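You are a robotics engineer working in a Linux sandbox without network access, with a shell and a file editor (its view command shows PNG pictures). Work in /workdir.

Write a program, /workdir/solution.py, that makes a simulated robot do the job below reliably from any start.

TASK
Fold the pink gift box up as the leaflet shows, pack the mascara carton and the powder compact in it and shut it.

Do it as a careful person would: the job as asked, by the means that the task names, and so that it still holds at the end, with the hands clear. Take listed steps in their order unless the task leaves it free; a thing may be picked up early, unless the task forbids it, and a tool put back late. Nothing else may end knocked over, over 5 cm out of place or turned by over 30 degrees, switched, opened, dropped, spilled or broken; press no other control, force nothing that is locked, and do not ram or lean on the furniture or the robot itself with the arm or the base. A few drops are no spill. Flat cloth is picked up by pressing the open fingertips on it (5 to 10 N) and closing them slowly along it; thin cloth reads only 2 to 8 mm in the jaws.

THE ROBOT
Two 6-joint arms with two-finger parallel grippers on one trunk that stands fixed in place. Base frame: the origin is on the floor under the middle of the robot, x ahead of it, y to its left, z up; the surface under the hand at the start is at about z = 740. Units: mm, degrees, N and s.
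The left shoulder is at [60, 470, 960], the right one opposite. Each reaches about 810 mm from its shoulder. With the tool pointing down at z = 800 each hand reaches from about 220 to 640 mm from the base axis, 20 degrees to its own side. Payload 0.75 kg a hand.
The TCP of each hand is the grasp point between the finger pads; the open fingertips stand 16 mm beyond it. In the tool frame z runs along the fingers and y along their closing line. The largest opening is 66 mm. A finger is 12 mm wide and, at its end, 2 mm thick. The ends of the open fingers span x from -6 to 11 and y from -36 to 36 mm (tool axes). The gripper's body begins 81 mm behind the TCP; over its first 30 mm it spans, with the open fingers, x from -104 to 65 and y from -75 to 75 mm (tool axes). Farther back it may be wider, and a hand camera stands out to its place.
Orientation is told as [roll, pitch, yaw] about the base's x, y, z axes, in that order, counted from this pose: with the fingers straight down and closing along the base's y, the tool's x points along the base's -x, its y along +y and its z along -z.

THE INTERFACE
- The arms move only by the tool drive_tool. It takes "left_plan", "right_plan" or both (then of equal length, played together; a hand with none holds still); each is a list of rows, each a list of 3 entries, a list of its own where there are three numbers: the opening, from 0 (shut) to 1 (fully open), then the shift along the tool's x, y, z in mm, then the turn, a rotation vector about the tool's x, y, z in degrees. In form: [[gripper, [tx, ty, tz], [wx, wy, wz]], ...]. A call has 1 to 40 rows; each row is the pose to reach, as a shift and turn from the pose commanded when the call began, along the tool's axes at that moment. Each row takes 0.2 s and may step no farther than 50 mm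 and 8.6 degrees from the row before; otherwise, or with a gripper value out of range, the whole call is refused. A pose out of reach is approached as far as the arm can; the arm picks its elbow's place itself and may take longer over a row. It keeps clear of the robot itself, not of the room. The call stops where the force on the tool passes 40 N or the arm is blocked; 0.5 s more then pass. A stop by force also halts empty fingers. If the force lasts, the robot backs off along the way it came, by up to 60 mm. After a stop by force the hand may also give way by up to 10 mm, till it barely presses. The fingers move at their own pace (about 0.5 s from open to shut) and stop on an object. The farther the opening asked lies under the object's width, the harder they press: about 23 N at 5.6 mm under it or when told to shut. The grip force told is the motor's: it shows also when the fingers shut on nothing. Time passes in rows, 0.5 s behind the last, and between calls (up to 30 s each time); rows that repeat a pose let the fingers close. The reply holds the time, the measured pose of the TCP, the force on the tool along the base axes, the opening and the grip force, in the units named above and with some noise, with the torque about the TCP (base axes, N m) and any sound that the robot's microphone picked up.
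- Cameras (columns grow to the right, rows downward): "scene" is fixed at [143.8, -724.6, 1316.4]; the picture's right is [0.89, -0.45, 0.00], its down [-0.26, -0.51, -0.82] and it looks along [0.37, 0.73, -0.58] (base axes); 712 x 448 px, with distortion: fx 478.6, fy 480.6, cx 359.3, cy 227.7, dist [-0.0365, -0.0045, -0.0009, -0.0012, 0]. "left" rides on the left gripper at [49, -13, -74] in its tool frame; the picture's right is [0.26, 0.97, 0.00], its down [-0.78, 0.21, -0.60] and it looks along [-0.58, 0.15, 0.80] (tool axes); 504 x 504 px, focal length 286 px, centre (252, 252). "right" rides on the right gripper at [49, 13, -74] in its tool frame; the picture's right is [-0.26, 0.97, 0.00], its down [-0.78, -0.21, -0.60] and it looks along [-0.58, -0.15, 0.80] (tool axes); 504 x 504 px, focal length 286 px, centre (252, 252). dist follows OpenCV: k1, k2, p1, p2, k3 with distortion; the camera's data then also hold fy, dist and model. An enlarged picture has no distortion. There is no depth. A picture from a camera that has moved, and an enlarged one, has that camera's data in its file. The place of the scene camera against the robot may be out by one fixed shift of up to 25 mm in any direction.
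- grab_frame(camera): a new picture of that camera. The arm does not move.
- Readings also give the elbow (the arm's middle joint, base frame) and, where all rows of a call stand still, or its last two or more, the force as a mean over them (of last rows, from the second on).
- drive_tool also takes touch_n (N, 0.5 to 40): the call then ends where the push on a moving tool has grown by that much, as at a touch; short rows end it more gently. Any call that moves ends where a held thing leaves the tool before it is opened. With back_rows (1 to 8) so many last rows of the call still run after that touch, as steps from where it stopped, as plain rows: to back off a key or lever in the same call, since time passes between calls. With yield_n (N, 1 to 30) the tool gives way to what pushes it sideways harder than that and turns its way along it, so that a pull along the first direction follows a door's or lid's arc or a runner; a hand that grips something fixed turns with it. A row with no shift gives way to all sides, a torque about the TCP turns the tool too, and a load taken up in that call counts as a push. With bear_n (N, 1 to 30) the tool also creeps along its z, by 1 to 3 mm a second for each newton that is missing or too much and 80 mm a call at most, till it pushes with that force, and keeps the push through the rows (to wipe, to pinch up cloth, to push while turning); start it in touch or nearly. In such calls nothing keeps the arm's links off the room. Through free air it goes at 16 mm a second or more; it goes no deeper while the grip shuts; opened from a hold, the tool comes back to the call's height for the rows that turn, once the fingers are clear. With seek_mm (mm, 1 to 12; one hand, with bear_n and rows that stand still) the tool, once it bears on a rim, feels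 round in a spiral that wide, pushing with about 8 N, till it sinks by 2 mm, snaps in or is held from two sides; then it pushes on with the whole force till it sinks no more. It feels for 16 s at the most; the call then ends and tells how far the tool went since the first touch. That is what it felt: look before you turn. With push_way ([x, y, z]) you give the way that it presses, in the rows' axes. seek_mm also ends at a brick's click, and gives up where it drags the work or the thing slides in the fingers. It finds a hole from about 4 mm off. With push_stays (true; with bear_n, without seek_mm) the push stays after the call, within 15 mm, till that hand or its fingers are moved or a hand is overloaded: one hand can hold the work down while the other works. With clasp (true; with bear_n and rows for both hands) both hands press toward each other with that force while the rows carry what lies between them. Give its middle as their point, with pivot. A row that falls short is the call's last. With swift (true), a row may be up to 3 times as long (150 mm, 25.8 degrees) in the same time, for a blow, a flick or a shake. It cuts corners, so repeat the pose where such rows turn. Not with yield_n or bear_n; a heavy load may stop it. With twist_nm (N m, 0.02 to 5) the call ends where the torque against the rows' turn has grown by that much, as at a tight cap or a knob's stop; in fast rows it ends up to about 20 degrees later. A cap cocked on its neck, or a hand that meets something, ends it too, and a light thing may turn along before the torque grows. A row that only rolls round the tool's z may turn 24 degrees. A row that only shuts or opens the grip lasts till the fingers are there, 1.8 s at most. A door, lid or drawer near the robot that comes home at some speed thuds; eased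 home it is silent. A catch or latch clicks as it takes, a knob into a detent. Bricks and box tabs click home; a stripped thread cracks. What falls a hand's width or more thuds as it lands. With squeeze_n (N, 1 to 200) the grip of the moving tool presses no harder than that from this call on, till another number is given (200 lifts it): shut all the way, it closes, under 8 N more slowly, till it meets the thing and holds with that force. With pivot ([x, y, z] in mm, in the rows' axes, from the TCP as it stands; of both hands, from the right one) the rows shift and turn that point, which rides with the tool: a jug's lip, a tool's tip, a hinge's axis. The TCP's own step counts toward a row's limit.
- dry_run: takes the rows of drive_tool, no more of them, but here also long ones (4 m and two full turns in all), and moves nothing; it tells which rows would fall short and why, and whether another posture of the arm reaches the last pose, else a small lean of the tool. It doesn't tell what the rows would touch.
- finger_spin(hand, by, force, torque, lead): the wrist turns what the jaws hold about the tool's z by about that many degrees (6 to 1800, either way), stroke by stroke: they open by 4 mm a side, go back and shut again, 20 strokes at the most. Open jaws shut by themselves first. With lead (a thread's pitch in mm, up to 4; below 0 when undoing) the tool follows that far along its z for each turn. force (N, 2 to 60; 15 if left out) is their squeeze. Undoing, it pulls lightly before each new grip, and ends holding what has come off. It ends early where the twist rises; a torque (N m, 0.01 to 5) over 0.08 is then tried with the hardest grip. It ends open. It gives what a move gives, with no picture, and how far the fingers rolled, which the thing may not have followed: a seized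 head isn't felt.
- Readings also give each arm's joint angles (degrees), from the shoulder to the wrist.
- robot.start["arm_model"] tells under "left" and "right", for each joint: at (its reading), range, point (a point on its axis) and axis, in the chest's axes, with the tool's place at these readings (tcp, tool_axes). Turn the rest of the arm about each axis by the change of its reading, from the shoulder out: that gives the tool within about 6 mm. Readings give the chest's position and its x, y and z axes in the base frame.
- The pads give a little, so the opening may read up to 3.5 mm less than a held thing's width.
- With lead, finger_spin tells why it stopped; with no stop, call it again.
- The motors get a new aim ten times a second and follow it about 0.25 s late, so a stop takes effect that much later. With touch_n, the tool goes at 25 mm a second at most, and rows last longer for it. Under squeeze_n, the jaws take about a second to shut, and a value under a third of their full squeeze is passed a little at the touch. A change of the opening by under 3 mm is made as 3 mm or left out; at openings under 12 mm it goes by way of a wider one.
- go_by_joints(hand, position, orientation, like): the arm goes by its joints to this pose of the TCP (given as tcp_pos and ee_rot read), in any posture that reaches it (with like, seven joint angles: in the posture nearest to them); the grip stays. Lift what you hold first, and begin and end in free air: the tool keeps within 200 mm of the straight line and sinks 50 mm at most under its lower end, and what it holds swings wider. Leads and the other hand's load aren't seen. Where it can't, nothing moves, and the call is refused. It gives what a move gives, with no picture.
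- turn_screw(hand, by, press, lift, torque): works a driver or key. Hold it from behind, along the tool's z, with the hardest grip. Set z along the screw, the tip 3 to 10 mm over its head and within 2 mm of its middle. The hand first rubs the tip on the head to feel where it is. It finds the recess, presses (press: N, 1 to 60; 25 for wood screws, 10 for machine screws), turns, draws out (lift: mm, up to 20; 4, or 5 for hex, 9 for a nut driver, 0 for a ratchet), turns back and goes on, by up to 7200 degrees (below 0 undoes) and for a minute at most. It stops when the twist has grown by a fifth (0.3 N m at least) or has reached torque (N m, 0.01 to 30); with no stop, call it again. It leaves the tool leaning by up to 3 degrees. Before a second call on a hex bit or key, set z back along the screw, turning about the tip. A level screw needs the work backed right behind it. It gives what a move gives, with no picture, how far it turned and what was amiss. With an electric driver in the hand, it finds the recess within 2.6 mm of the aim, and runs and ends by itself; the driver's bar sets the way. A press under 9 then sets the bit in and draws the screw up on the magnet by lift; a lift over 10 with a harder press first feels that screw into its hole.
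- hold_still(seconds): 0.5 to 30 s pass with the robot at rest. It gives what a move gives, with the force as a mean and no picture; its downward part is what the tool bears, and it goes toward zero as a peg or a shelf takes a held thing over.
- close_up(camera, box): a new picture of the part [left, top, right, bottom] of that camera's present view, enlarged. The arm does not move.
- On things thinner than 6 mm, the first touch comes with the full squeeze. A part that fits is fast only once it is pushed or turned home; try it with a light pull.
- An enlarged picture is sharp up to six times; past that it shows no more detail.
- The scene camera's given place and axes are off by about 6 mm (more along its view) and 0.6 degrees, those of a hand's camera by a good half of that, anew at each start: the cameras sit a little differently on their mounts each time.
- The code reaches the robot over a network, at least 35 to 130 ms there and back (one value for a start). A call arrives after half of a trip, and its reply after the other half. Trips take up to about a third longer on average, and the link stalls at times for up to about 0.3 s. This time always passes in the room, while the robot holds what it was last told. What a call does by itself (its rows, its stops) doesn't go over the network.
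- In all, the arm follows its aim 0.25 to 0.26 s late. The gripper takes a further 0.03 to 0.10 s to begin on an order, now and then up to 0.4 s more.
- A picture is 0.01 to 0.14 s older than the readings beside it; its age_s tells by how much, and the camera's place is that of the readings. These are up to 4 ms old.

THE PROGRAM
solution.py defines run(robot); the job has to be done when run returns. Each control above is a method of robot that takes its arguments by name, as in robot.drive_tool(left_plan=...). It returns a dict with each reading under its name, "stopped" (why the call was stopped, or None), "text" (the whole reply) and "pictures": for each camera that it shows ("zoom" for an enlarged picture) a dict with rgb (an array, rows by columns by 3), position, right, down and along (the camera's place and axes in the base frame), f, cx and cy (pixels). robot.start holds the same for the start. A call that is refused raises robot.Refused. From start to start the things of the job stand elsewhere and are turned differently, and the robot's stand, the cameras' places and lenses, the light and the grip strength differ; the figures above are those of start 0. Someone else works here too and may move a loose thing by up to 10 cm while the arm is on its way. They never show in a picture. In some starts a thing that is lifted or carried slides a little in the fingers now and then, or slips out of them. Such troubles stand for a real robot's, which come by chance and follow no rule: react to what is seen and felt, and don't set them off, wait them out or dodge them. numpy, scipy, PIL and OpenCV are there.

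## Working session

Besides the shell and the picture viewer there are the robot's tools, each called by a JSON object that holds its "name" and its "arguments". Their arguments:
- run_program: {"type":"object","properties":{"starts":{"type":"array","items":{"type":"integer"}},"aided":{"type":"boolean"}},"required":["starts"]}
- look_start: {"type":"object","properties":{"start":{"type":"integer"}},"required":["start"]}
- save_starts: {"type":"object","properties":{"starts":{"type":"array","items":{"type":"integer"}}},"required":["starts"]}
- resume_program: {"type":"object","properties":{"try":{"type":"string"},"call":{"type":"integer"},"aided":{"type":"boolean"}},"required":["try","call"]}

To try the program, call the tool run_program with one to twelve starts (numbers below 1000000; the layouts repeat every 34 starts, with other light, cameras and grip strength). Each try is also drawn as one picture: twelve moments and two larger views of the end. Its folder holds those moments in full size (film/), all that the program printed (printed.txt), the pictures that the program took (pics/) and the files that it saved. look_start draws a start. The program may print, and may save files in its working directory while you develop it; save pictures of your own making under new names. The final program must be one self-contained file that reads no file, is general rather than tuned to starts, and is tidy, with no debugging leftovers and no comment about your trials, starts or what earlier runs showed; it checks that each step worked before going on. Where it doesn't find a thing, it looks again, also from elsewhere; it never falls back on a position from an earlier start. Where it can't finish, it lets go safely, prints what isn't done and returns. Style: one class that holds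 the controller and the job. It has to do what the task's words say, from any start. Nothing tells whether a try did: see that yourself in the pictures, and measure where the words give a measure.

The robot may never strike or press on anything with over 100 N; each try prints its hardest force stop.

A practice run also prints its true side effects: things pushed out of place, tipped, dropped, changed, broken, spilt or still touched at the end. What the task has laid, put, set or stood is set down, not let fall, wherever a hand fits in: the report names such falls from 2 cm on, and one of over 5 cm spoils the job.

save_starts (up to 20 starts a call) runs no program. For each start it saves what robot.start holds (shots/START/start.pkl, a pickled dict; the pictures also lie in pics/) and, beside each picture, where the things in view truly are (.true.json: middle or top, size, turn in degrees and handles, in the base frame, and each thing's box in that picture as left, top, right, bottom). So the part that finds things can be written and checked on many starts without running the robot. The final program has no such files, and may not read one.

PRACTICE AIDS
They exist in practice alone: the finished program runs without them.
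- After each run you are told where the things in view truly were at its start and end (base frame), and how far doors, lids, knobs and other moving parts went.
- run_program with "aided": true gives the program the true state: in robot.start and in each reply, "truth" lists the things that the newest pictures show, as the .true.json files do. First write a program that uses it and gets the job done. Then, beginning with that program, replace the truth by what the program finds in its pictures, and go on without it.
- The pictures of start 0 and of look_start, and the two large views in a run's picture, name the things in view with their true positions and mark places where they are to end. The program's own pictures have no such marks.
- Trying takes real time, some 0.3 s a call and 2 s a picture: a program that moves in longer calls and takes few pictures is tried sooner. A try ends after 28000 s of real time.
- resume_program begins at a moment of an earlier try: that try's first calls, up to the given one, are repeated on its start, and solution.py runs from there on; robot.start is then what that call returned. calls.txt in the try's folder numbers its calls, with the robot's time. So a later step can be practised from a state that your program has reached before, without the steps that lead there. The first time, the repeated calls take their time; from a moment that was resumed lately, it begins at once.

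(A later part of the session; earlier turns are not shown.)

```bash
cd /workdir; cat src/39_move.py src/50_job.py dev/harness.py
```

```text
    # ---------------------------------------------------------------- laying the work out

    def clear_place(self, place, reach):
        """The place, or one nearer to the robot, that leaves so much room on the far side of the box."""
        zone, inland = border(rectangle(-reach, 0, -140, 240)), distance_to(~self.table) > 15
        for back in range(0, 60, 3):
            box = on_table(place[0] - back, place[1], 180)
            if not ((self.clearance < 4) & inland)[cells(carry(box, zone))].any():
                break
        return box

    def lies_at(self, goal, slack=1.0):
        change = inverse(goal) @ self.box
        return (np.abs([*change[:2, 3], heading(change)]) < slack * np.array([4.5, 8, 2.5])).all()

    def route(self, goal):
        """Close poses from the blank's place to the goal; where something is in the way, it backs off first."""
        edge = np.concatenate([carry(folded(name, self.angles), border(PANELS[name].shape)) for name in PANELS])

        def between(first, last):
            distance = np.linalg.norm(carry(last, MIDDLE) - carry(first, MIDDLE))
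            count = int(max(distance / 6, abs(heading(inverse(first) @ last)) / 1.5)) + 1
            return [blend(first, last, k / count, MIDDLE) for k in range(1, count + 1)]

        def room(poses):
            return min(self.clearance[cells(carry(box, edge))].min() for box in poses)
        wanted, options = min(12, room([self.box, goal]) - 2), []
        for back in sorted(((x, y) for x in range(0, -200, -10) for y in range(0, 90, 15)), key=np.linalg.norm):
            stops = [self.box, pose((*back, 0)) @ self.box, pose((*back, 0)) @ goal, goal]
            poses = [self.box] + [box for first, last in zip(stops, stops[1:]) for box in between(first, last)]
            options.append((room(poses[::2]), poses))
            if options[-1][0] >= wanted:
                break
        return max(options, key=lambda option: option[0])[1]

    def can_press(self, hand, points):
        """Whether the hand, leaning toward its own side, can press on the blank at each of the points."""
        wrists = points + (0, SIDE[hand] * 105, 0)
        reach = np.linalg.norm((wrists - self.arms[hand].chain.points[0])[..., :2], axis=-1)
        room = (self.clearance[cells(points)] > 55) & ((self.clearance[cells(wrists)] > 25) | (hand == "left"))
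        return room & (reach < 570) & (points[..., 0] > PLATFORM_EDGE + 115) & self.table[cells(points - 20 * X)]

    def plan_drag(self, goal):
        """Spots for the hands to press on, and the part of the way to the goal that they can take the blank."""
        spots = np.array([(u, v, 0) for u in (0, -55, 55) for v in (-155, -95, -40, 30, 95, 160, 215)]
                         + [(u, v, 0) for u in (-108, 108) for v in (-95, -30, 30, 95)], float)
        if self.angles["far side"] > AJAR:
            spots = spots[spots[:, 0] == 0]
        if self.angles["front wall"] + self.angles["wall top"] > AJAR:
            spots = spots[spots[:, 1] > -66]
        poses = [box for box in self.route(goal) if abs(heading(inverse(self.box) @ box)) < 46]
        tracks = np.array([carry(box, spots) for box in poses])
        left, right = (self.can_press(hand, tracks) for hand in HANDS)
        apart = tracks[:, :, None, 1] - tracks[:, None, :, 1] > 125
        runs = np.cumprod(left[:, :, None] & right[:, None, :] & apart, axis=0).sum(0)
        oddness = (np.abs(np.linalg.norm(spots[:, None] - spots, axis=2) - 310)
                   + np.add.outer(*[np.abs(spots[:, 0]) + np.abs(spots[:, 1] - 53) / 4] * 2))
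        first, second = np.unravel_index(np.argmax(runs - oddness / 200), runs.shape)
        if abs(heading(inverse(self.box) @ goal)) > 1.8 and runs[first, second] >= min(len(poses), 8):
            return {"left": spots[first], "right": spots[second]}, poses[:runs[first, second]]
        poses = self.route(pose(carry(goal, MIDDLE) - carry(self.box, MIDDLE)) @ self.box)
        tracks = np.array([carry(box, spots) for box in poses])
        runs = np.array([np.cumprod(self.can_press(hand, tracks), axis=0).sum(0) for hand in HANDS])
        hand, spot = np.unravel_index(np.argmax(runs - np.linalg.norm(spots - MIDDLE, axis=1) / 60), runs.shape)
        if runs[hand, spot] < 2:
            raise self.Stuck("the flat box can't be slid to where both hands reach it")
        return {HANDS[hand]: spots[spot]}, poses[:runs[hand, spot]]

    def drag(self, goal):
        """Presses on the blank and slides it toward the goal; it takes both hands to turn it."""
        spots, poses = self.plan_drag(goal)
        tracks = {hand: np.array([carry(box, spot) for box in poses]) for hand, spot in spots.items()}
        steps = {hand: np.diff(track, axis=0) for hand, track in tracks.items()}
        longest = np.max([np.linalg.norm(step, axis=1, keepdims=True) for step in steps.values()], axis=0) + 0.01
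        paths = {}
        for hand in HANDS:
            if hand not in spots:
                self.withdraw(hand)
        for hand, track in sorted(tracks.items(), reverse=True):
            self.press(hand, track[0, :2], (-90 * SIDE[hand], -26, 0), 0.0, 10, on_table(0, 0, 0))
            shares = steps[hand] / longest
            downs = np.maximum(5, 13 * np.linalg.norm(shares, axis=1))
            paths[hand] = [(pose(point - track[0]) @ self.arms[hand].aim, 0.0, down * (0.5 * share - Z))
                           for point, share, down in zip(track[1:], shares, downs)]
        starts = {hand: self.error(hand) for hand in paths}
        self.play(paths)
        self.settle(starts, (1, 1, 0))
        self.play({hand: [(self.arms[hand].aim, 0.0, 0 * Z)] + self.path(hand, [pose(10 * Z) @ self.arms[hand].aim], 4)
                   for hand in paths})
        self.box = poses[-1]
        self.withdraw("left")
        self.look("right")

    def take_front(self):
        """Takes the tray by its double front wall."""
        self.go("left", self.put((0, -63.2, 26), (0, 0, 0)), 34.0, confirm=True)
        self.grip("left", 0.0, squeeze_n=200)
        if not 4 < self.width("left") < 13:
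            raise self.Halted("the hand didn't get hold of the front wall")

    def slide(self, goal):
        """Slides the tray to the goal by its front wall."""
        self.withdraw("right")
        self.take_front()
        self.move("left", pose(Z) @ goal @ inverse(self.box) @ self.arms["left"].aim, step=8)
        self.box = goal
        self.grip("left", 34.0)
        self.withdraw("left")
        self.look("right")

    def bring(self, goal):
        self.station, move = goal, self.slide if self.angles["front wall"] > 80 else self.drag
        self.insist("the box isn't in its place", lambda: self.lies_at(goal), lambda attempt: move(goal), 14)

    # ---------------------------------------------------------------- handling the two things

    def others(self, name):
        """How far each cell of the map is from the other thing."""
        return distance_to(np.any([covered(place, THINGS[other].outline)
                                   for other, place in self.things.items() if other != name], axis=0))

    def grasps(self, name, frame, headings, leans):
        """The stances in reach that can take the thing where it lies in the frame, each with how cramped it is."""
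        tray = distance_to(covered(self.box, PANELS["floor"].shape)) + 999 * (self.angles["front wall"] < AJAR)
        gaps, found = np.minimum(self.others(name), tray - 12 + 999 * self.in_box(frame)), []
        for stance in ((facing, lean, 0) for facing in headings for lean in leans):
            tool = self.put((0, 0, 3), stance, frame=frame)
            joints, body = self.reaches("left", tool), carry(tool, BODY)
            if (joints is None or self.reaches("left", pose(105 * Z) @ tool) is None
                    or body[:, 0].min() < PLATFORM_EDGE + 15 or (tray[cells(body)] < 10)[body[:, 2] < TABLE + 62].any()):
                continue
            room = self.clearance[cells(body - 0.3 * np.outer(body[:, 2] - TABLE, X))].min()
            fingers = carry(tool, [TIP + (0, side * (THINGS[name].width / 2 + 10), 0) for side in (1, -1)])
            found.append((max(0, 30 - room) + 4 * max(0, PLATFORM_EDGE + 60 - body[:, 0].min()) + 0.6 * abs(stance[1])
                          + 5 * max(0, 16 - gaps[cells(fingers)].min()) + 0.05 * abs(joints[5]), stance))
        return found

    def parking(self, name):
        """A free place for the thing beside the work, near to where it lies and well within reach."""
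        thing, found = THINGS[name], []
        room = np.minimum.reduce([self.work_gaps, self.others(name) - 8, self.clearance]).astype(np.float32)
        reach = np.linalg.norm((MAP - self.arms["left"].chain.points[0])[..., :2], axis=-1)
        allowed = (distance_to(~self.table) > 6) & (MAP[..., 0] > PLATFORM_EDGE + 100)
        costs = np.linalg.norm(MAP - self.things[name][:3, 3], axis=-1) / 8 + np.maximum(reach - 550, 0) + 1e4 * ~allowed
        around = MAP[:31, :31] - MAP[15, 15]
        for yaw in [0] if thing.round else range(0, 180, 15):
            margin = cv2.erode(room, inside(thing.outline, around @ turn(Z, yaw)).astype(np.uint8))
            cost = costs + 2 * np.maximum(18 - margin, 0) + 1e3 * np.maximum(10 - margin, 0)
            found.append((cost.min(), *MAP.reshape(-1, 3)[cost.argmin(), :2], yaw))
        return on_table(*min(found)[1:])

    def draw_in(self, name):
        """Slides a thing that no grasp reaches to a better place, with the fingertips on its top."""
        top = pose((THING_HEIGHT - BOARD) * Z) @ self.things[name]
        stances = self.grasps(name, top, range(0, 360, 30), (-34, -17))
        if not stances:
            raise self.Stuck(f"the {name} is out of reach")
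        start, shift = self.put((0, 0, 4), min(stances)[1], frame=top), (self.parking(name) - self.things[name])[:3, 3]
        self.go("left", pose(10 * Z) @ start, 0.0)
        self.move("left", start, step=3, push=-6 * Z)
        self.move("left", pose(shift * min(1, 70 / (np.linalg.norm(shift) + 1))) @ start, step=5, push=-6 * Z)
        self.leave("left")

    def transfer(self, name, goal, headings, attempt):
        """Takes a thing with the left hand and sets it down on the goal, or else brings it nearer."""
        thing, frame = THINGS[name], self.things[name]
        places = self.grasps(name, goal, headings, LEANS)
        choices = sorted((cost + more, first, last) for cost, first in self.grasps(name, frame, thing.headings, LEANS)
                         for more, last in places if first[1] == last[1])
        if choices:
            _, first, last = choices[attempt // 2 % len(choices)]
            if self.pick(name, first):
                self.deliver(name, self.grasp_pose(goal, last))
        else:
            self.draw_in(name)
        self.find_thing(name)

    def grasp_pose(self, frame, stance):
        return self.put((0, 0, 3.5 + 0.1 * abs(stance[1]) + BOARD * self.in_box(frame)), stance, frame=frame)

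    def pick(self, name, stance):
        """Grips a thing gently, if a last look from close above shows it in its place."""
        thing, hand, frame = THINGS[name], "left", self.things[name]
        self.go(hand, self.put((0, 0, 75), stance, frame=frame) @ pose(15 * X), OPEN, 90)
        seen, score = self.spot_thing(name, self.shoot(hand))
        change = inverse(frame) @ seen
        twist = 0 if thing.round else wrapped(2 * heading(change)) / 2
        print("near", name, round(score, 2), change[:2, 3], twist, stance)
        if score < 0.3 or np.linalg.norm(change[:2, 3]) > 15 or abs(twist) > 15:
            return False
        frame = self.things[name] = slid(frame, (*change[:2, 3], twist))
        target = self.grasp_pose(frame, stance)
        self.move(hand, pose(52 * Z) @ target, target, step=10,
                  opening=min(OPEN, thing.width + (10 if self.in_box(frame) else 24)))
        if np.linalg.norm(self.error(hand)) > 7:
            raise self.Halted(f"the hand didn't get down to the {name}")
        self.grip(hand, 0.0, squeeze_n=8)
        self.grip(hand, 0.0)
        if self.width(hand) < 12:
            raise self.Halted("the fingers shut on nothing")
        self.arms[hand].load = carry(inverse(target) @ frame, prism(thing.outline, THING_HEIGHT))
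        return True

    def deliver(self, name, target):
        """Sets the held thing down at the target; if that fails, back where it was."""
        source = self.arms["left"].aim
        try:
            self.set_down(target)
            self.things[name] = target @ inverse(source) @ self.things[name]
            self.things[name][2, 3] = TABLE
        except self.Halted as reason:
            print(f"the {name} wasn't set down: {reason}")
            self.grip("left", 0.0)
            if self.width("left") > 12:
                self.set_down(source)
        self.arms["left"].load = ()
        self.grip("left", OPEN, squeeze_n=200)

    def set_down(self, target):
        self.go("left", pose(9 * Z) @ target, 0.0, 68 if self.angles["front wall"] > AJAR else 32)
        self.move("left", pose(-0.5 * Z) @ target, step=2)
        self.arms["left"].load = ()
        self.grip("left", min(OPEN, self.width("left") + 10))
        self.move("left", pose(75 * Z) @ target, step=12)

    def clear_the_way(self, goal):
        """Sets a thing aside if it lies where the box will be slid or folded."""
        front = self.clear_place(FRONT_AT, 150)
        needed = covered(front, rectangle(-92, 92, -200, 300)) | covered(front, rectangle(-18, 18, -222, 0))
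        for box in self.route(goal)[::3] + [goal, self.clear_place(SIDES_AT, 126)]:
            needed |= covered(box, OUTLINE)
        self.work_gaps = distance_to(needed)
        for name, thing in THINGS.items():
            def aside(attempt):
                self.find_thing(name)
                self.transfer(name, self.parking(name), thing.headings, attempt)
            self.insist(f"the {name} is in the way",
                        lambda: self.work_gaps[covered(self.things[name], thing.outline)].min() > 3, aside, 6)

    def pack(self, name):
        thing = THINGS[name]

        def packed():
            corners = carry(inverse(self.box) @ self.things[name], border(thing.outline))
            return (np.abs(corners[:, :2] - (0, 2)) < (70, 53)).all()

        def once(attempt):
            self.find_thing(name)
            self.transfer(name, self.box @ pose((*thing.spot, 0)), (thing.heading, thing.heading + 180), attempt)
        self.insist(f"the {name} isn't packed", packed, once, 8)

    # ---------------------------------------------------------------- the job

    def lay_out(self):
        for hand in HANDS:
            self.anchor(hand)
        self.map_table(self.survey())
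        self.mark('mapped')
        goal = self.clear_place(SIDES_AT, 176)
        self.clear_the_way(goal)
        self.bring(goal)
        pictures = self.survey()
        for name in THINGS:
            self.find_thing(name, pictures)
        self.clear_the_way(goal)

    def fold_sides(self):
        self.bring(self.clear_place(SIDES_AT, 176))
        self.fold_up("far side", (-136.4, 50), IN_FRONT, 80, 150)
        self.bring(self.clear_place(SIDES_AT, 126))
        self.fold_up("near side", (136.4, 50), IN_FRONT, 80, 152)

    def fold_ears(self):
        self.bring(self.clear_place(FRONT_AT, 150))
        for side in ("far", "near"):
            self.fold_ear("right", f"{side} back ear", lambda: self.hold("left", *IN_FRONT), 75, 161)
        self.withdraw("left")
        for side in ("far", "near"):
            self.fold_ear("left", f"{side} front ear", lambda: self.hold("right", *BEHIND), 75, 154)

    def fold_front(self):
        self.insist("the front wall isn't up", lambda: self.angles["front wall"] > 35, self.raise_front, len(LIFT_PUSHES), FRONT)
        self.mark('wall')
        self.clicks = 0
        self.insist("the inner wall's tabs aren't in their slots", lambda: self.angles["front wall"] > 80, self.roll_front, 4, FRONT)
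        self.mark('rolled')
        self.seat_tabs()

    def fold_lid_flaps(self):
        self.bring(self.clear_place(WINGS_AT, 158))
        for side in ("far", "near"):
            self.fold_ear("right", f"{side} back ear", lambda: self.press_front(18), 75, 154)
        self.mark('refolded')
        for _ in range(2):
            for side, sign in (("far", -1), ("near", 1)):
                self.fold_up(f"{side} wing", (sign * 123.3, 209), ON_LID, 88, 160, (0, -25, 0))
            self.mark('wings')
            self.fold_up("flap", (0, 290), ON_LID, 52, 108, (0, 0, 25))
            self.withdraw("left")
            self.look("right", "far wing", "near wing", "flap")
            if min(self.angles["far wing"], self.angles["near wing"]) >= 88:
                break

    def pack_both(self):
        self.withdraw("right")
        for name in THINGS:
            self.pack(name)
        for name in THINGS:
            self.find_thing(name)
            self.pack(name)

    def shut(self):
        self.bring(self.clear_place(LID_AT, 110))
        panels = ("back wall", "lid", "flap")
        self.insist("the lid isn't raised", lambda: self.angles["back wall"] > 28, self.raise_lid, 3, panels)
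        self.mark('raised')
        self.insist("the lid isn't shut", lambda: self.angles["back wall"] + self.angles["lid"] > 174, self.close_lid, 4, panels)
        self.withdraw("left")

    STEPS = (lay_out, fold_sides, fold_ears, fold_front, fold_lid_flaps, pack_both, shut)
"""Practice only: joins src/*.py, and adds checkpoints and logging."""
import glob,pickle,os,sys,json,time,traceback
from copy import deepcopy
def source(): return ''.join(open(f).read() for f in sorted(glob.glob('/workdir/src/*.py')))
exec(compile(source(),'job','exec'),globals())
np.set_printoptions(precision=1,suppress=True,linewidth=200)
T0=time.time()
def log(*a,**k): print(*a,**k,file=open('log.txt','a'))
SH=lambda k:''.join(w[0] for w in k.split()) if ' ' in k else k
def rename(k): return k[14:].replace('lid ','').replace('right','near').replace('left','far')
class Counted:
    def __init__(s,robot,n=0): s._r=robot; s.n=n; s.start=robot.start; s.Refused=robot.Refused; s.truth={}; s.note(robot.start)
    def note(s,r):
        for t in r.get('truth') or []: s.truth[t['name']]=dict(t,n=s.n)
    def __getattr__(s,a):
        def f(**kw):
            s.n+=1; r=getattr(s._r,a)(**kw); s.note(r)
            open('text.txt','a').write(f"#{s.n} {a} {r.get('text')}\n")
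            if r.get('stopped'): log('STOP',s.n,r['stopped'])
            if r.get('heard'): log('SOUND',s.n,r['heard'])
            return r
        return f
_print=print
def print(*a,**k):
    (_print if 'file' in k else log if os.path.basename(os.getcwd())!='dev' else _print)(*a,**k)
class Dev(GiftBoxJob):
    true_angles=False; off=np.eye(4)
    def mark(s,name):
        print('== mark',name,'call',s.robot.n,'t',s.reply['t'],'real %.0f'%(time.time()-T0))
        d={k:v for k,v in s.__dict__.items() if k!='robot'}; d['_n']=s.robot.n; d['_truth']=s.robot.truth
        pickle.dump(d,open(f'mark_{name}.pkl','wb'))
    @classmethod
    def resume(cls,robot,path):
        d=pickle.load(open(path,'rb')); s=cls.__new__(cls); s.robot=Counted(robot,d.pop('_n')); s.robot.truth=d.pop('_truth'); s.__dict__.update(d); return s
    @classmethod
    def rejoin(cls,robot,path,n):
        s=cls.resume(robot,path); s.robot.n=n; s.reply=robot.start; s.robot.note(robot.start)
        for h in HANDS: s.adopt(h); s.arms[h].opening=s.width(h); s.arms[h].watching=False
        for c in CAMERAS: s.robot.grab_frame(camera=c)
        s.box=s.off@s.true_box(); s.angles.update(s.now(n)); return s
    def true_box(s):
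        t=s.robot.truth['pink gift box']; return on_table(*t['centre'][:2],t['yaw'])
    def calibrate(s,pictures):
        ok=super().calibrate(pictures); s.dump('cal',pictures=pictures)
        if s.robot.truth:
            s.off=pose(s.box[:3,3]-s.true_box()[:3,3]); print('off',s.off[:2,3],'%.1f'%heading(inverse(s.true_box())@s.box),[s.arms[h].offsets for h in HANDS])
        return ok
    def dump(s,kind,**d):
        pickle.dump(dict(d,truth=deepcopy(s.robot.truth),off=s.off,warmth=s.warmth,mounts={h:s.arms[h].mount for h in HANDS},n=s.robot.n),open(f'{kind}_{s.robot.n:04d}.pkl','wb'))
    def now(s,since):
        return {rename(k):t['now'] for k,t in s.robot.truth.items() if 'now' in t and t['n']>=since and k.startswith('pink')}
    def truth(s,cam='scene'):
        if not s.robot.truth: return ''
        if cam: s.robot.grab_frame(camera=cam)
        b=s.robot.truth['pink gift box']; old=s.__dict__.setdefault('_old',{}); new={k:v for k,v in s.now(s.robot.n-2).items() if abs(v-old.get(k,0))>0.9}; old.update(new)
        d=inverse(s.box)@s.off@s.true_box()
        return ' '.join('%s=%.0f'%(SH(k),v) for k,v in sorted(new.items()))+' box %.0f,%.0f,%.0f d=%.0f,%.0f,%.1f %s'%(*b['centre'][:2],b['yaw']%360,*d[:2,3],heading(d),'tilt %s'%b['tilt'] if b.get('tilt') else '')
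    def see(s,pictures,panels=(),**k):
        n=s.robot.n-len(pictures)+1; prior=(s.box.copy(),dict(s.angles)); q=super().see(pictures,panels,**k)
        if sys._getframe(1).f_code.co_name=='confirm':
            d=inverse(prior[0])@s.box; s.dump('conf',pictures=pictures,prior=prior,panels=())
            if q>0.05 or np.linalg.norm(d[:2,3])>6 or abs(heading(d))>2.5: print(s.robot.n,'confirm %.2f'%q,d[:2,3],'%.1f'%heading(d))
            return q
        txt=s.truth(); s.dump('see',pictures=pictures,panels=panels,prior=prior,since=n,est=(s.box.copy(),dict(s.angles)))
        print(s.robot.n,'see',pictures[0]['camera'][0],' '.join('%s~%.0f'%(SH(k),s.angles[k]) for k in panels),'q%.2f'%q if q>0.03 else '','|',txt)
        if s.robot.truth and s.true_angles:
            s.angles.update(s.now(n)); d=inverse(s.box)@s.off@s.true_box()
            if np.linalg.norm(d[:2,3])>4.5 or abs(heading(d))>2: s.box=s.off@s.true_box(); print('  (true box taken)')
        return q
    def learn(s,hand):
        a=s.arms[hand]; print(json.dumps([s.robot.n,hand,a.joints.tolist(),s.read_joints(hand).tolist(),a.sliding.tolist(),s.lead(a,a.joints).tolist()]),file=open('lag.txt','a')); super().learn(hand)
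    def spot_thing(s,name,p):
        f,sc=super().spot_thing(name,p); t=s.robot.truth.get(name); s.dump('thing',pictures=[p],name=name,box=s.box,table=s.table)
        if t: print(s.robot.n,name[:7],p['camera'][0],'score %.2f'%sc,f[:2,3].round(),'d',(f-s.off)[:2,3]-t['centre'][:2],'%.0f'%(wrapped(2*(heading(f)-t['yaw']-90))/2),'z',t['centre'][2],'tilt',t.get('tilt'))
        return f,sc
    def note(s,*a): print('   ',*[np.round(x,1) if not isinstance(x,str) else x for x in a])
    def say(s,hand,txt='',part=TIP,end='\n'):
        f=lambda v:','.join('%.0f'%x for x in v)
        print(s.robot.n,hand[0],txt,'tip',f(carry(inverse(s.box)@s.tool(hand),part)),'err',f(s.box[:3,:3].T@s.error(hand,part)),'F',f(s.box[:3,:3].T@s.reply[hand+'_contact_force']),'w %.0f'%s.reply[hand+'_width'],end=end)
    def report(s,hand,txt):
        s.say(hand,txt,end=' | '); print(s.truth())
    def plan_drag(s,goal):
        sp,ps=super().plan_drag(goal); f=lambda b:'%.0f,%.0f,%.0f'%(*b[:2,3],heading(b)%360)
        print('drag',{h[0]:tuple(int(x) for x in v[:2]) for h,v in sp.items()},f(s.box),'>',f(ps[-1])); return sp,ps
    def steps(s,first=0,last=99):
        try:
            for k,st in enumerate(s.STEPS):
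                if first<=k<=last: getattr(s,st.__name__)(); s.mark(st.__name__)
            _print('DONE',s.reply['t'],{SH(k):round(v) for k,v in s.now(0).items()})
        except Exception as e: print(traceback.format_exc()[-900:]); _print('FAILED',repr(e))
```

```bash
cd /workdir; cat src/40_fold.py
```

```text
    # ---------------------------------------------------------------- folding single panels

    def finger_at(self, hand, stance, finger):
        """Where in the box frame the place is that `put` would have set on its point."""
        return carry(inverse(self.box) @ self.tool(hand) @ inverse(self.put((0, 0, 0), stance, finger)) @ self.box,
                     (0, 0, 0))

    def upright(self, hand, outward, tilt):
        """The stance, and the finger, that sets the inner face of an open finger against an edge facing outward."""
        facing = np.degrees(np.arctan2(outward[1], outward[0]))
        toward_shoulder = inverse(self.box)[:2, :2] @ (-1, SIDE[hand])
        sign = 1 if np.linalg.det([toward_shoulder, outward[:2]]) > 0 else -1
        if abs(outward[0]) > 0.7:
            sign = -sign
        return (facing - 90 * sign, 0, sign * tilt), sign * OPEN / 2

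    def lift(self, hand, hinge, spot, angle, force):
        """Raises a flat panel by the friction of a finger that pushes against its free edge, so that it stays ajar."""
        outward = PANELS[hinge].outward
        edge, inward = np.array([*spot, 0]), -self.way(*outward)
        stance, finger = self.upright(hand, outward, 5)

        def at(point):
            return self.put(point, stance, finger)

        def contact():
            return table + np.clip((self.finger_at(hand, stance, finger) - edge) @ outward, -7, 1) * outward
        above = at(edge + 5 * outward + 7 * Z)
        self.go(hand, above, OPEN)
        for down in (5, 8, 11):
            rows = self.path(hand, [above, at(edge + 5 * outward)], 3)
            self.play({hand: rows + [(rows[-1][0], OPEN, -down * Z)]})
            table = self.finger_at(hand, stance, finger)[2] * Z
            self.play({hand: [(at(edge + away * outward + table), OPEN, share * inward - down * Z)
                              for away, share in ((4, 1), (2, 2), (0, 3), (-1, 4), (-1, 5))]})
            if self.finger_at(hand, stance, finger)[2] < table[2] + 1.3:
                break
        self.note("edge", down, table[2], self.finger_at(hand, stance, finger) - edge)
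        self.play({hand: [(at(edge + contact()), OPEN, share * force * inward - down * Z) for share in (0.75, 1, 1)]})
        self.note("full", self.finger_at(hand, stance, finger) - edge)
        rows, shift = [], contact()
        for share in np.linspace(0, 1, 36):
            fold = folded(hinge, {**self.angles, hinge: angle * np.interp(share, (0.1, 0.35, 1), (0, 0.1, 1))})
            push = -force * self.way(*unit(outward + fold[:3, :3] @ outward)) - down * ramp(share, 0.25, 0) * Z
            rows.append((at(carry(fold, edge) + shift), OPEN, push))
        self.play({hand: rows}, ease=0.15)
        self.note("top", self.finger_at(hand, stance, finger) - carry(fold, edge) - shift)
        self.wait(3)
        self.move(hand, at(carry(fold, edge + 9 * outward)), at(edge + 10 * outward + 45 * Z), step=6)
        self.report(hand, 'lifted')
        self.angles[hinge] = 20.0

    def push_over(self, hand, hinge, spot, angle, lean):
        """Hooks a finger behind a panel that stands ajar, bends it to the angle and lets the crease take a set.

        The finger passes over a panel that lies flat."""
        outward = PANELS[hinge].outward
        edge, first = np.array([*spot, 0]), min(self.angles[hinge], 45)
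        stance, finger = self.upright(hand, outward, 10)
        rows = []
        for raised in np.linspace(first, angle, int((angle - first) / 5) + 2):
            fold = folded(hinge, {**self.angles, hinge: raised})
            along = fold[:3, :3] @ outward
            below = unit(-Z - 0.25 * outward) if raised < 76 else -along
            tip = carry(fold, edge) + 11 * below
            tip = tip + max(0, 6.5 - tip[2]) * Z
            leaning = stance + np.interp(raised, (25, 80), (0, 1)) * np.array(lean)
            rows.append((self.put(tip, leaning, finger), OPEN, -np.interp(raised, (30, 60), (6, 0)) * self.way(*along)))
        self.go(hand, pose(self.way(*(8 * outward))) @ rows[0][0], OPEN, 30 if first < 30 else 75)
        self.move(hand, rows[0][0], step=3)
        self.play({hand: rows})
        self.settle({hand: 0})
        self.report(hand, 'over')
        self.wait(5)
        self.move(hand, *[row[0] for row in rows[:len(rows) // 3:-3]], step=12)
        self.angles[hinge] = SET * angle
        self.angles.update({name: SPLAY for name, panel in PANELS.items() if panel.parent == hinge})

    def fold_up(self, hinge, spot, hold, least, angle, lean=(0, 0, 0)):
        """Folds a panel up from the table with the right hand, till it stays at the least angle or more."""
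        def once(attempt):
            self.hold("left", *hold)
            again = self.angles[hinge] > 0.75 * least
            if not again:
                self.lift("right", hinge, spot, 36, LIFT_PUSHES[attempt])
            self.push_over("right", hinge, spot, angle + 6 * again, lean)
            self.look("right", *panels)
        panels = [name for name, panel in PANELS.items() if hinge in (name, panel.parent)]
        self.insist(f"the {hinge} isn't folded up", lambda: self.angles[hinge] >= least, once, len(LIFT_PUSHES), panels)

    def fold_ear(self, hand, name, hold, least, angle):
        """Bends an ear in from outside, till it stays at the least angle or more.

        The push begins low down and with a finger's flat inner face, so that the side wall doesn't give way."""
        sign, end = np.sign(PANELS[name].shape[0])
        outer = -sign * SIDE[hand]

        def row(turned, astride):
            opening = float(np.interp(turned, (0, 70), (OPEN, 28))) * astride
            stance = (90 * SIDE[hand], -23, outer * np.interp(turned, (40, 90), (7, 0)))
            spot = (sign * np.interp(turned, (60, 120), (93, 104)), end * np.interp(turned, (-30, 30), (96, 110)))
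            return self.against(name, {name: turned}, spot, stance, opening, outer * opening / 2), opening, 0 * Z

        def once(attempt):
            hold()
            first, last = self.angles[name] - 16, angle + 5 * attempt
            rows = [row(turned, first < 15) for turned in np.linspace(first, last, int((last - first) / 5))]
            self.go(hand, *rows[0][:2])
            self.play({hand: rows})
            self.report(hand, 'over')
            self.wait(5)
            self.play({hand: [row(turned, first < 15) for turned in np.linspace(last, 65, 10)]})
            self.angles[name] = SET * angle
            self.look(hand, name, PANELS[name].parent)
        self.insist(f"the {name} isn't folded in", lambda: self.angles[name] >= least, once, 4, [name])

    # ---------------------------------------------------------------- the front wall

    def hook(self, along, height, tilt):
        return self.put((0, along, height), (0, 0, -tilt), -25)

    def raise_front(self, attempt):
        """Gets a finger under the inner wall's edge, and raises the front wall so that it stays slanting."""
        hand = "left"
        self.hold("right", *BEHIND)
        if self.angles["wall top"] + self.angles["front wall"] < AJAR:
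            self.lift(hand, "wall top", (0, -181.4), 55, LIFT_PUSHES[attempt])
        arc = [self.hook(-66.6 - radius * np.cos(np.radians(wall)), 1.5 + radius * np.sin(np.radians(wall)), 38)
               for wall, radius in np.linspace((3, 106), (100, 88), 21)]
        self.go(hand, self.hook(-188, 7, 38), 50.0, 30)
        self.move(hand, *arc, step=6)
        self.report(hand, 'wall up')
        self.wait(4)
        self.move(hand, *arc[:7:-2], self.hook(-190, 70, 38), step=15)
        self.angles["front wall"] = 48.0
        self.look(hand, "front wall", "wall top")

    def square_sides(self):
        """Nudges both side walls upright, so that the front ears lie low enough for the wall to roll over them."""
        for name, sign in (("far side", -1), ("near side", 1)):
            arc = [self.against(name, {name: angle}, (sign * 120, -30), (90, -23, 0), 50.0, -sign * 25)
                   for angle in range(66, 100, 4)]
            self.go("left", arc[0], 50.0)
            self.move("left", *arc, arc[-1], arc[-1], *arc[::-2], step=4)
            self.angles[name] = 89.0
            self.report("left", 'square')

    def roll_front(self, attempt):
        """Rolls the inner wall over the front ears, and pinches and presses it till its tabs are in their slots."""
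        hand = "left"

        def row(wall, curl, tilt, opening=None):
            top = np.interp(curl, (0, 57, 88, 114, 142), (0, 40, 71, 92, 96))
            angles = {**self.angles, "front wall": wall, "wall top": top, "inner wall": curl - top}
            tip = carry(folded("inner wall", angles), (0, -121.6 - np.interp(curl, (60, 160), (40, 53)), 0))
            if opening is None:
                opening = float(np.clip((tip[1] + 69) / np.cos(np.radians(tilt)), 14, OPEN))
            return self.put(tip, (0, 0, -tilt), opening / 2), opening, 0 * Z

        def pinch(tilt, height=24):
            return self.put((0, -68.1 + self.width(hand) / 2, height), (0, 0, -tilt))
        self.hold("right", *BEHIND)
        self.square_sides()
        curl = self.angles["wall top"] + self.angles["inner wall"]
        if curl < 70:
            rows = [row(wall, np.interp(wall, (50, 88), (curl, 35)), np.interp(wall, (40, 88), (45, 30)), 14)
                    for wall in np.linspace(35, 88, 13)]
        else:
            rows = [(self.put(carry(folded("front wall", {"front wall": wall}), (0, -106, 0)), (0, 0, -25), -OPEN / 2),
                     OPEN, 0 * Z) for wall in np.linspace(30, 89, 13)]
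        self.go(hand, pose(self.way(0, -20, 0)) @ rows[0][0], rows[0][1], 110)
        self.move(hand, rows[0][0], step=10)
        self.play({hand: rows + [row(89, curl, 25) for curl in range(40 if curl < 70 else 88, 107, 6)]})
        self.report(hand, 'over')
        self.play({hand: [row(89, curl, np.interp(curl, (106, 160), (25, 0))) for curl in range(110, 161, 5)]})
        self.report(hand, 'down')
        self.play({hand: [(pinch(0), 0.0, 0 * Z)] * 5})
        self.report(hand, 'pinch')
        for tilt in (8, -6, 6, -6, 8, -8):
            if self.width(hand) < 11:
                break
            self.move(hand, pinch(tilt), step=3)
            self.report(hand, 'rock')
        self.move(hand, pinch(-3), step=3)
        self.report(hand, 'back')
        self.play({hand: [(pinch(-3, height), 0.0, -down * Z) for height, down in np.linspace((24, 5), (10, 18), 10)]},
                  squeeze_n=10)
        self.report(hand, 'slid')
        self.wait(3)
        self.play({hand: [(pinch(0, 14), 0.0, 0 * Z)] * 2})
        self.grip(hand, 34.0, squeeze_n=200)
        self.report(hand, 'open')
        self.angles.update({"front wall": 89.5, "wall top": 80.0, "inner wall": 100.0})
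        self.look(hand, "front wall")
        if self.angles["front wall"] < 80:
            self.angles.update({"front wall": 50.0, "wall top": 42.0, "inner wall": 62.0})
            self.look(hand, *FRONT)

    def press_front(self, force):
        """Presses on top of the double front wall, unless the left hand does so already."""
        if not self.arms["left"].push.any():
            top = self.put((0, -57, 59), (90, -15, 0))
            self.go("left", pose(6 * Z) @ top, 0.0)
            self.play({"left": [(top, 0.0, -down * Z) for down in np.linspace(0, force, 8)]})

    def seat_tabs(self):
        self.withdraw("right")
        self.press_front(24)
        self.report("left", 'top')
        self.wait(4)
        self.leave("left")

    # ---------------------------------------------------------------- the lid

    def behind_lid(self, wall, along):
        return self.against("lid", {"back wall": wall}, (0, 121.5 + along), (0, 0, 45), 14.0, -7.0, length=12)

    def raise_lid(self, attempt):
        """Takes the flap and raises the back wall by it, then pushes it upright, so that the lid stays slanting."""
        hand = "right"

        def at(wall):
            flap = np.interp(wall, (25, 58), (self.angles["flap"], 50))
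            point = carry(folded("flap", {"back wall": wall, "lid": 0, "flap": flap}), (0, 263, BOARD / 2))
            return self.put(point, (0, 0, 90 - wall - flap))
        self.bring(self.station)
        self.take_front()
        self.go(hand, pose(-40 * at(0)[:3, 2]) @ at(0), 30.0)
        self.angles.update({"back wall": 41.0, "lid": 0.0})
        self.move(hand, at(0), step=8)
        self.grip(hand, 0.0)
        self.move(hand, *[at(wall) for wall in np.linspace(0, 58, 20)[1:]], step=12)
        self.wait(3)
        self.move(hand, *[at(wall) for wall in np.linspace(58, 34, 6)[1:]], step=15)
        self.grip(hand, 34.0)
        self.move(hand, pose(-45 * at(34)[:3, 2]) @ at(34), step=12)
        self.report(hand, 'let go')
        arc = [self.behind_lid(wall, 100) for wall in np.linspace(17, 93, 23)]
        self.move(hand, self.put((0, 270, 160), (0, 0, 30)), self.put((0, 260, 58), (0, 0, 40)), opening=14.0)
        self.move(hand, *arc, step=15)
        self.report(hand, 'upright')
        self.wait(4)
        self.move(hand, *arc[:2:-2], step=18)
        self.report(hand, 'let go')
        self.move(hand, self.put((0, 262, 78), (0, 0, 45)))
        self.grip("left", 34.0)
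        self.look("left", "back wall", "lid")

    def close_lid(self, attempt):
        """Bends the lid over with one hand, and tucks the flap in with the other."""
        pusher, tucker = "right", "left"

        def on_lid(lid):
            tip = carry(folded("lid", {"back wall": 90, "lid": lid}), (0, 161.5, 0))
            tilt = np.interp(lid, (55, 75), (45, 35))
            opening = float(np.clip((70 - tip[1]) / np.cos(np.radians(tilt)), 14, OPEN))
            return self.put(tip, (0, 0, tilt), -opening / 2), opening, 0 * Z

        def on_flap(lid, flap, gap=0.0):
            angles = {"back wall": 90, "lid": lid, "flap": flap}
            return self.against("flap", angles, (0, 269), (90, -48, 0), 0.0, gap=gap), 0.0, 0 * Z

        self.go(tucker, self.put((0, -80, 48), (90, -48, 0)), 0.0, 90)
        self.move(tucker, self.put((0, -71, 48), (90, -48, 0)), step=4)
        behind = [self.behind_lid(wall, np.interp(wall, (45, 88), (100, 40))) for wall in np.linspace(25, 90, 19)]
        self.go(pusher, self.put((0, 262, 78), (0, 0, 45)), 14.0, 30)
        self.move(pusher, *behind, step=12)
        self.report(pusher, 'upright')
        self.play({pusher: [on_lid(lid) for lid in np.linspace(min(self.angles["lid"] + 4, 50), 58, 15)]})
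        self.report(pusher, 'over')
        if self.error(pusher)[2] > 7.5 + 2 * attempt:
            self.move(pusher, *behind[::-2], step=12)
            raise self.Halted("the wings don't go in")
        flap = self.angles["flap"]
        self.move(tucker, self.put((0, -115, 70), (90, -48, 0)), self.put((0, -110, 135), (90, -48, 0)), on_flap(58, flap, 14)[0], step=12)
        self.play({tucker: [on_flap(58, angle) for angle in np.linspace(flap - 15, 108, 16)]})
        self.report(tucker, 'flap in')
        lids = np.linspace(60, 74, 8)
        self.play({tucker: [on_flap(lid, 108) for lid in lids], pusher: [on_lid(lid) for lid in lids]})
        self.report(tucker, 'tucked')
        self.move(tucker, pose(self.way(0, -25, 15)) @ self.arms[tucker].aim, self.put((0, -75, 115), (90, -30, 0)), self.put((0, -40, 105), (90, -20, 0)), step=8)
        self.play({tucker: [(self.put((0, -42, z), (90, -20, 0)), 0.0, -down * Z) for z, down in np.linspace((98, 0), (62, 4), 10)]})
        self.report(tucker, 'home')
        self.wait(5)
        self.move(pusher, pose(self.way(0, 30, 40)) @ self.arms[pusher].aim, self.put((0, 190, 220), (0, 0, 35)), step=15)
        self.withdraw(pusher)
        self.move(tucker, pose(30 * Z) @ self.arms[tucker].aim, step=5)
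        self.move(tucker, self.put((0, -150, 130), (90, -20, 0)), step=15)
        self.angles.update({"back wall": 88.0, "lid": 92.0, "flap": 86.0})
        self.wait(5)
        self.look("left", "lid", "back wall")
```

```bash
cd /workdir; ls runs | tail -15; for s in 20 23 8; do echo "=== $s"; grep -n -E "powder|near |mark|STOP|isn't|Stuck" runs/051_start$s/log.txt | cut -c1-170 | head -60; done
```

```text
049_start22
049_start26
049_start31
050_start12
050_start15
050_start22
050_start23
050_start26
050_start7
051_start13
051_start20
051_start23
051_start26
051_start7
051_start8
=== 20
9:31 powder  l score 0.00 [282. 198.] d [1.  2.7] -4 z 749.0 tilt 0
10:31 powder  l score 0.00 [216.  24.] d [ -64.5 -171.3] -4 z 749.0 tilt 0
11:31 powder  l score 0.00 [ 480. -288.] d [ 199.5 -483.3] -4 z 749.0 tilt 0
12:31 powder  l score 0.00 [864. 104.] d [583.5 -91.3] -4 z 749.0 tilt 0
13:31 powder  l score 0.33 [280. 197.] d [-0.   1.7] -4 z 749.0 tilt 0
14:31 powder  l score 0.85 [282. 196.] d [1.  0.7] -4 z 749.0 tilt 0
15:== mark mapped call 31 t 45.8 real 47
30:118 powder  l score 0.00 [ 288. -292.] d [   8.7 -487.5] -4 z 749.0 tilt 0
31:118 powder  l score 0.00 [508.  96.] d [228.7 -99.5] -4 z 749.0 tilt 0
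32:118 powder  l score 0.00 [ 460. -288.] d [ 180.7 -483.5] -4 z 749.0 tilt 0
33:118 powder  l score 0.00 [416. 100.] d [136.7 -95.5] -4 z 749.0 tilt 0
34:118 powder  l score 0.83 [278. 196.] d [-0.8  0.5] -4 z 749.0 tilt 0
35:== mark lay_out call 118 t 187.1 real 178
56:== mark fold_sides call 216 t 375.2 real 424
67:== mark fold_ears call 285 t 534.6 real 603
74:== mark wall call 305 t 585.2 real 667
78:STOP 321 stopped in row 11 (left hand): the held thing left the tool; the commanded pose is now the measured one
87:== mark rolled call 340 t 640.8 real 752
89:== mark fold_front call 350 t 665.5 real 775
91:== mark refolded call 363 t 688.9 real 797
104:== mark wings call 412 t 791.0 real 928
112:== mark fold_lid_flaps call 439 t 851.0 real 998
115:near mascara carton 0.89 [-0.5  0. ] -0.75 (0, -22, 0)
117:459 powder  l score 0.82 [281. 196.] d [1.7 0.5] -4 z 749.0 tilt 0
118:462 powder  l score 0.81 [280. 196.] d [ 0.7 -0. ] -4 z 749.0 tilt 0
119:near powder compact 0.81 [-1.  -0.5] 0 (150, -12, 0)
120:the powder compact isn't packed: the fingers shut on nothing
122:479 powder  l score 1.77 [654. 434.] d [418.7 302. ] -1 z 749.0 tilt 0
123:482 powder  l score 1.21 [670. 408.] d [434.2 276. ] -1 z 749.0 tilt 0
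124:near powder compact 1.21 [ 15.5 -26. ] 0 (60, -22, 0)
125:484 powder  l score 1.41 [682. 413.] d [446.7 280.5] -1 z 749.0 tilt 0
126:486 powder  l score 1.41 [683. 409.] d [447.7 276.5] -1 z 749.0 tilt 0
127:489 powder  l score 0.88 [673. 414.] d [437.7 281.5] -1 z 749.0 tilt 0
128:near powder compact 0.88 [-10.   5.] 0 (30, -22, 0)
129:the powder compact isn't packed: the hand didn't get down to the powder compact
131:504 powder  l score 1.56 [727. 414.] d [491.7 281.5] -1 z 749.0 tilt 0
132:the powder compact isn't packed: the left hand can't reach [732. 414. 846.]
134:514 powder  l score 1.35 [726. 392.] d [490.2 259.5] -1 z 749.0 tilt 0
135:522 powder  l score 1.51 [746. 408.] d [510.7 275.5] -1 z 749.0 tilt 0
136:524 powder  l score 1.38 [750. 392.] d [514.7 259.5] -1 z 749.0 tilt 0
137:STOP 526 stopped in row 4 (left hand): the force on the tool passed its limit at 40 N (the readings are from after the stop); the commanded pose is now the measured o
138:the powder compact isn't packed: stopped in row 4 (left hand): the force on the tool passed its limit at 40 N (the readings are from after the stop); the commanded po
140:542 powder  l score 1.18 [749. 372.] d [513.7 239.5] -1 z 749.0 tilt 0
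141:550 powder  l score 1.38 [746. 402.] d [511.2 270. ] -1 z 749.0 tilt 0
142:552 powder  l score 1.17 [747. 390.] d [511.7 257. ] -1 z 749.0 tilt 0
143:560 powder  l score 1.40 [753. 436.] d [517.7 303. ] -1 z 749.0 tilt 0
146:    if first<=k<=last: getattr(s,st.__name__)(); s.mark(st.__name__)
151:harness.GiftBoxJob.Stuck: the powder compact isn't packed
=== 23
7:31 powder  l score 0.00 [345. 156.] d [-2.3  0.3] 53 z 749.0 tilt 0
8:31 powder  l score 0.00 [180. -44.] d [-167.3 -199.7] 53 z 749.0 tilt 0
9:31 powder  l score 0.00 [ 280. -288.] d [ -67.3 -443.7] 53 z 749.0 tilt 0
10:31 powder  l score 0.00 [348. 155.] d [ 1.2 -0.7] 53 z 749.0 tilt 0
11:31 powder  l score 1.00 [344. 154.] d [-2.8 -2.2] 53 z 749.0 tilt 0
12:== mark mapped call 31 t 46.3 real 46
13:33 powder  l score 0.87 [344. 155.] d [-2.8 -0.7] 53 z 749.0 tilt 0
14:36 powder  l score 0.91 [344. 153.] d [-2.8 -2.7] 53 z 749.0 tilt 0
15:near powder compact 0.91 [ 0. -2.] 0 (120, 0, 0)
16:the powder compact is in the way: the fingers shut on nothing
18:53 powder  l score 0.89 [290.  92.] d [-2.3 -1.7] 54 z 749.0 tilt 0
19:56 powder  l score 0.88 [290.  91.] d [-2.3 -2.7] 54 z 749.0 tilt 0
20:near powder compact 0.88 [ 0. -1.] 0 (150, -12, 0)
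21:68 powder  l score 0.84 [271. 203.] d [-4.3 -2.7] 24 z 749.0 tilt 0
35:156 powder  l score 0.00 [ 296. -292.] d [  20.6 -496.5] 24 z 749.0 tilt 0
36:156 powder  l score 0.00 [ 312. -288.] d [  36.6 -492.5] 24 z 749.0 tilt 0
37:156 powder  l score 0.00 [ 468. -288.] d [ 192.6 -492.5] 24 z 749.0 tilt 0
38:156 powder  l score 0.00 [896.   8.] d [ 620.6 -196.5] 24 z 749.0 tilt 0
39:156 powder  l score 0.39 [271. 202.] d [-4.4 -2.5] 24 z 749.0 tilt 0
40:156 powder  l score 1.76 [680. 376.] d [404.6 171.5] 24 z 749.0 tilt 0
41:== mark lay_out call 156 t 250.3 real 237
58:== mark fold_sides call 251 t 427.2 real 457
69:== mark fold_ears call 319 t 583.5 real 638
76:== mark wall call 339 t 633.8 real 703
80:STOP 355 stopped in row 11 (left hand): the held thing left the tool; the commanded pose is now the measured one
88:== mark rolled call 372 t 686.2 real 783
90:== mark fold_front call 382 t 710.8 real 806
92:== mark refolded call 395 t 734.4 real 827
105:== mark wings call 444 t 835.7 real 957
113:== mark fold_lid_flaps call 471 t 895.4 real 1029
118:near mascara carton 0.94 [0.2 0.3] -0.2499999999999858 (0, 0, 0)
120:501 powder  l score 1.20 [637. 356.] d [361.6 152. ] 24 z 749.0 tilt 0
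121:504 powder  l score 1.19 [646. 358.] d [370.6 153. ] 24 z 749.0 tilt 0
122:near powder compact 1.19 [9. 1.] 0 (60, -22, 0)
123:the powder compact isn't packed: the fingers shut on nothing
125:521 powder  l score 1.65 [716. 356.] d [440.6 152. ] 24 z 749.0 tilt 0
126:the powder compact isn't packed: the left hand can't reach [721. 356. 846.]
128:531 powder  l score 1.44 [709. 344.] d [433.6 139.5] 24 z 749.0 tilt 0
129:the powder compact isn't packed: the left hand can't reach [713. 342. 846.]
131:541 powder  l score 1.50 [711. 346.] d [435.6 141. ] 24 z 749.0 tilt 0
132:the powder compact isn't packed: the left hand can't reach [715. 343. 846.]
134:551 powder  l score 1.50 [710. 346.] d [435.1 141.5] 24 z 749.0 tilt 0
135:the powder compact isn't packed: the left hand can't reach [715. 344. 846.]
137:561 powder  l score 1.50 [711. 346.] d [435.6 141. ] 24 z 749.0 tilt 0
138:the powder compact isn't packed: the left hand can't reach [715. 343. 846.]
140:571 powder  l score 1.50 [711. 345.] d [435.6 140.5] 24 z 749.0 tilt 0
141:the powder compact isn't packed: the left hand can't reach [715. 343. 846.]
143:581 powder  l score 1.48 [710. 346.] d [434.6 141. ] 24 z 749.0 tilt 0
144:584 powder  l score 1.82 [718. 366.] d [442.1 161. ] 24 z 749.0 tilt 0
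145:near powder compact 1.82 [ 7.5 20. ] 0 (180, 22, 0)
146:587 powder  l score 1.48 [710. 346.] d [434.6 141.5] 24 z 749.0 tilt 0
149:    if first<=k<=last: getattr(s,st.__name__)(); s.mark(st.__name__)
154:harness.GiftBoxJob.Stuck: the powder compact isn't packed
=== 8
4:31 powder  l score 0.00 [364. 200.] d [-0.3  2.5] -22 z 749.0 tilt 0
5:31 powder  l score 0.00 [ 420. -536.] d [  56.2 -733. ] -22 z 749.0 tilt 0
6:31 powder  l score 0.00 [ 540. -288.] d [ 176.2 -485. ] -22 z 749.0 tilt 0
7:31 powder  l score 0.00 [496. 196.] d [132.2  -1. ] -22 z 749.0 tilt 0
8:31 powder  l score 0.94 [364. 196.] d [ 0.2 -0.5] -22 z 749.0 tilt 0
9:== mark mapped call 31 t 48.8 real 40
10:33 powder  l score 1.75 [756. 376.] d [392.2 179. ] -22 z 749.0 tilt 0
11:41 powder  l score 1.55 [812. 338.] d [448.7 140.5] -22 z 749.0 tilt 0
22:111 powder  l score 0.00 [365. 198.] d [0.3 1.8] -22 z 749.0 tilt 0
23:111 powder  l score 0.00 [496. 112.] d [131.3 -84.2] -22 z 749.0 tilt 0
24:111 powder  l score 0.00 [ 492. -292.] d [ 127.3 -488.2] -22 z 749.0 tilt 0
25:111 powder  l score 0.00 [ 328. -288.] d [ -36.7 -484.2] -22 z 749.0 tilt 0
26:111 powder  l score 0.93 [366. 195.] d [ 1.3 -1.2] -22 z 749.0 tilt 0
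27:113 powder  l score 0.80 [366. 196.] d [0.8 0.3] -22 z 749.0 tilt 0
28:116 powder  l score 0.81 [365. 196.] d [ 0.3 -0.2] -22 z 749.0 tilt 0
29:near powder compact 0.81 [-0.5 -0.5] 0 (150, 0, 0)
30:128 powder  l score 0.80 [364. 227.] d [1.3 0.8] 37 z 749.0 tilt 0
31:== mark lay_out call 128 t 226.6 real 191
46:== mark fold_sides call 203 t 370.7 real 379
57:== mark fold_ears call 272 t 533.9 real 567
64:== mark wall call 292 t 585.9 real 631
68:STOP 308 stopped in row 11 (left hand): the held thing left the tool; the commanded pose is now the measured one
77:== mark rolled call 327 t 642.6 real 718
79:== mark fold_front call 337 t 668.1 real 741
81:== mark refolded call 350 t 692.2 real 763
94:== mark wings call 397 t 795.0 real 895
102:== mark fold_lid_flaps call 426 t 858.7 real 966
109:near mascara carton 0.95 [-1.  -0.4] 0.75 (180, 0, 0)
111:459 powder  l score 0.79 [366. 226.] d [2.8 0.3] 37 z 749.0 tilt 0
112:462 powder  l score 0.86 [362. 226.] d [-0.2 -0.2] 37 z 749.0 tilt 0
113:near powder compact 0.86 [-3.  -0.5] 0 (90, 0, 0)
114:the powder compact isn't packed: the fingers shut on nothing
116:479 powder  l score 0.81 [429. 202.] d [2.3 0.8] 38 z 749.0 tilt 0
117:482 powder  l score 0.77 [426. 202.] d [-0.2  0.3] 38 z 749.0 tilt 0
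118:near powder compact 0.77 [-2.5 -0.5] 0 (120, 0, 0)
119:494 powder  l score 0.61 [391. 108.] d [ 3.3 -0.7] 68 z 752.0 tilt 0
123:near mascara carton 0.93 [-1.  0.] 0.0 (180, 0, 0)
125:515 powder  l score 0.62 [390. 115.] d [ 3.3 -1.2] 70 z 752.0 tilt 0
126:517 powder  l score 0.64 [391. 115.] d [ 4.3 -1.2] 70 z 752.0 tilt 0
127:520 powder  l score 0.63 [388. 110.] d [ 1.8 -5.7] 70 z 752.0 tilt 0
128:near powder compact 0.63 [-2.5 -4.5] 0 (120, 0, 0)
129:532 powder  l score 0.63 [390. 115.] d [ 3.3 -1.2] -81 z 752.0 tilt 0
130:534 powder  l score 0.64 [391. 115.] d [ 4.3 -1.2] -81 z 752.0 tilt 0
131:537 powder  l score 0.68 [389. 112.] d [ 2.3 -4.2] -81 z 752.0 tilt 0
132:near powder compact 0.68 [-2. -3.] 0 (120, 0, 0)
133:549 powder  l score 0.64 [392. 112.] d [ 4.3 -2.7] -51 z 752.0 tilt 0
134:== mark pack_both call 549 t 1068.1 real 1143
140:== mark raised call 589 t 1151.2 real 1260
147:== mark shut call 615 t 1211.8 real 1343
```

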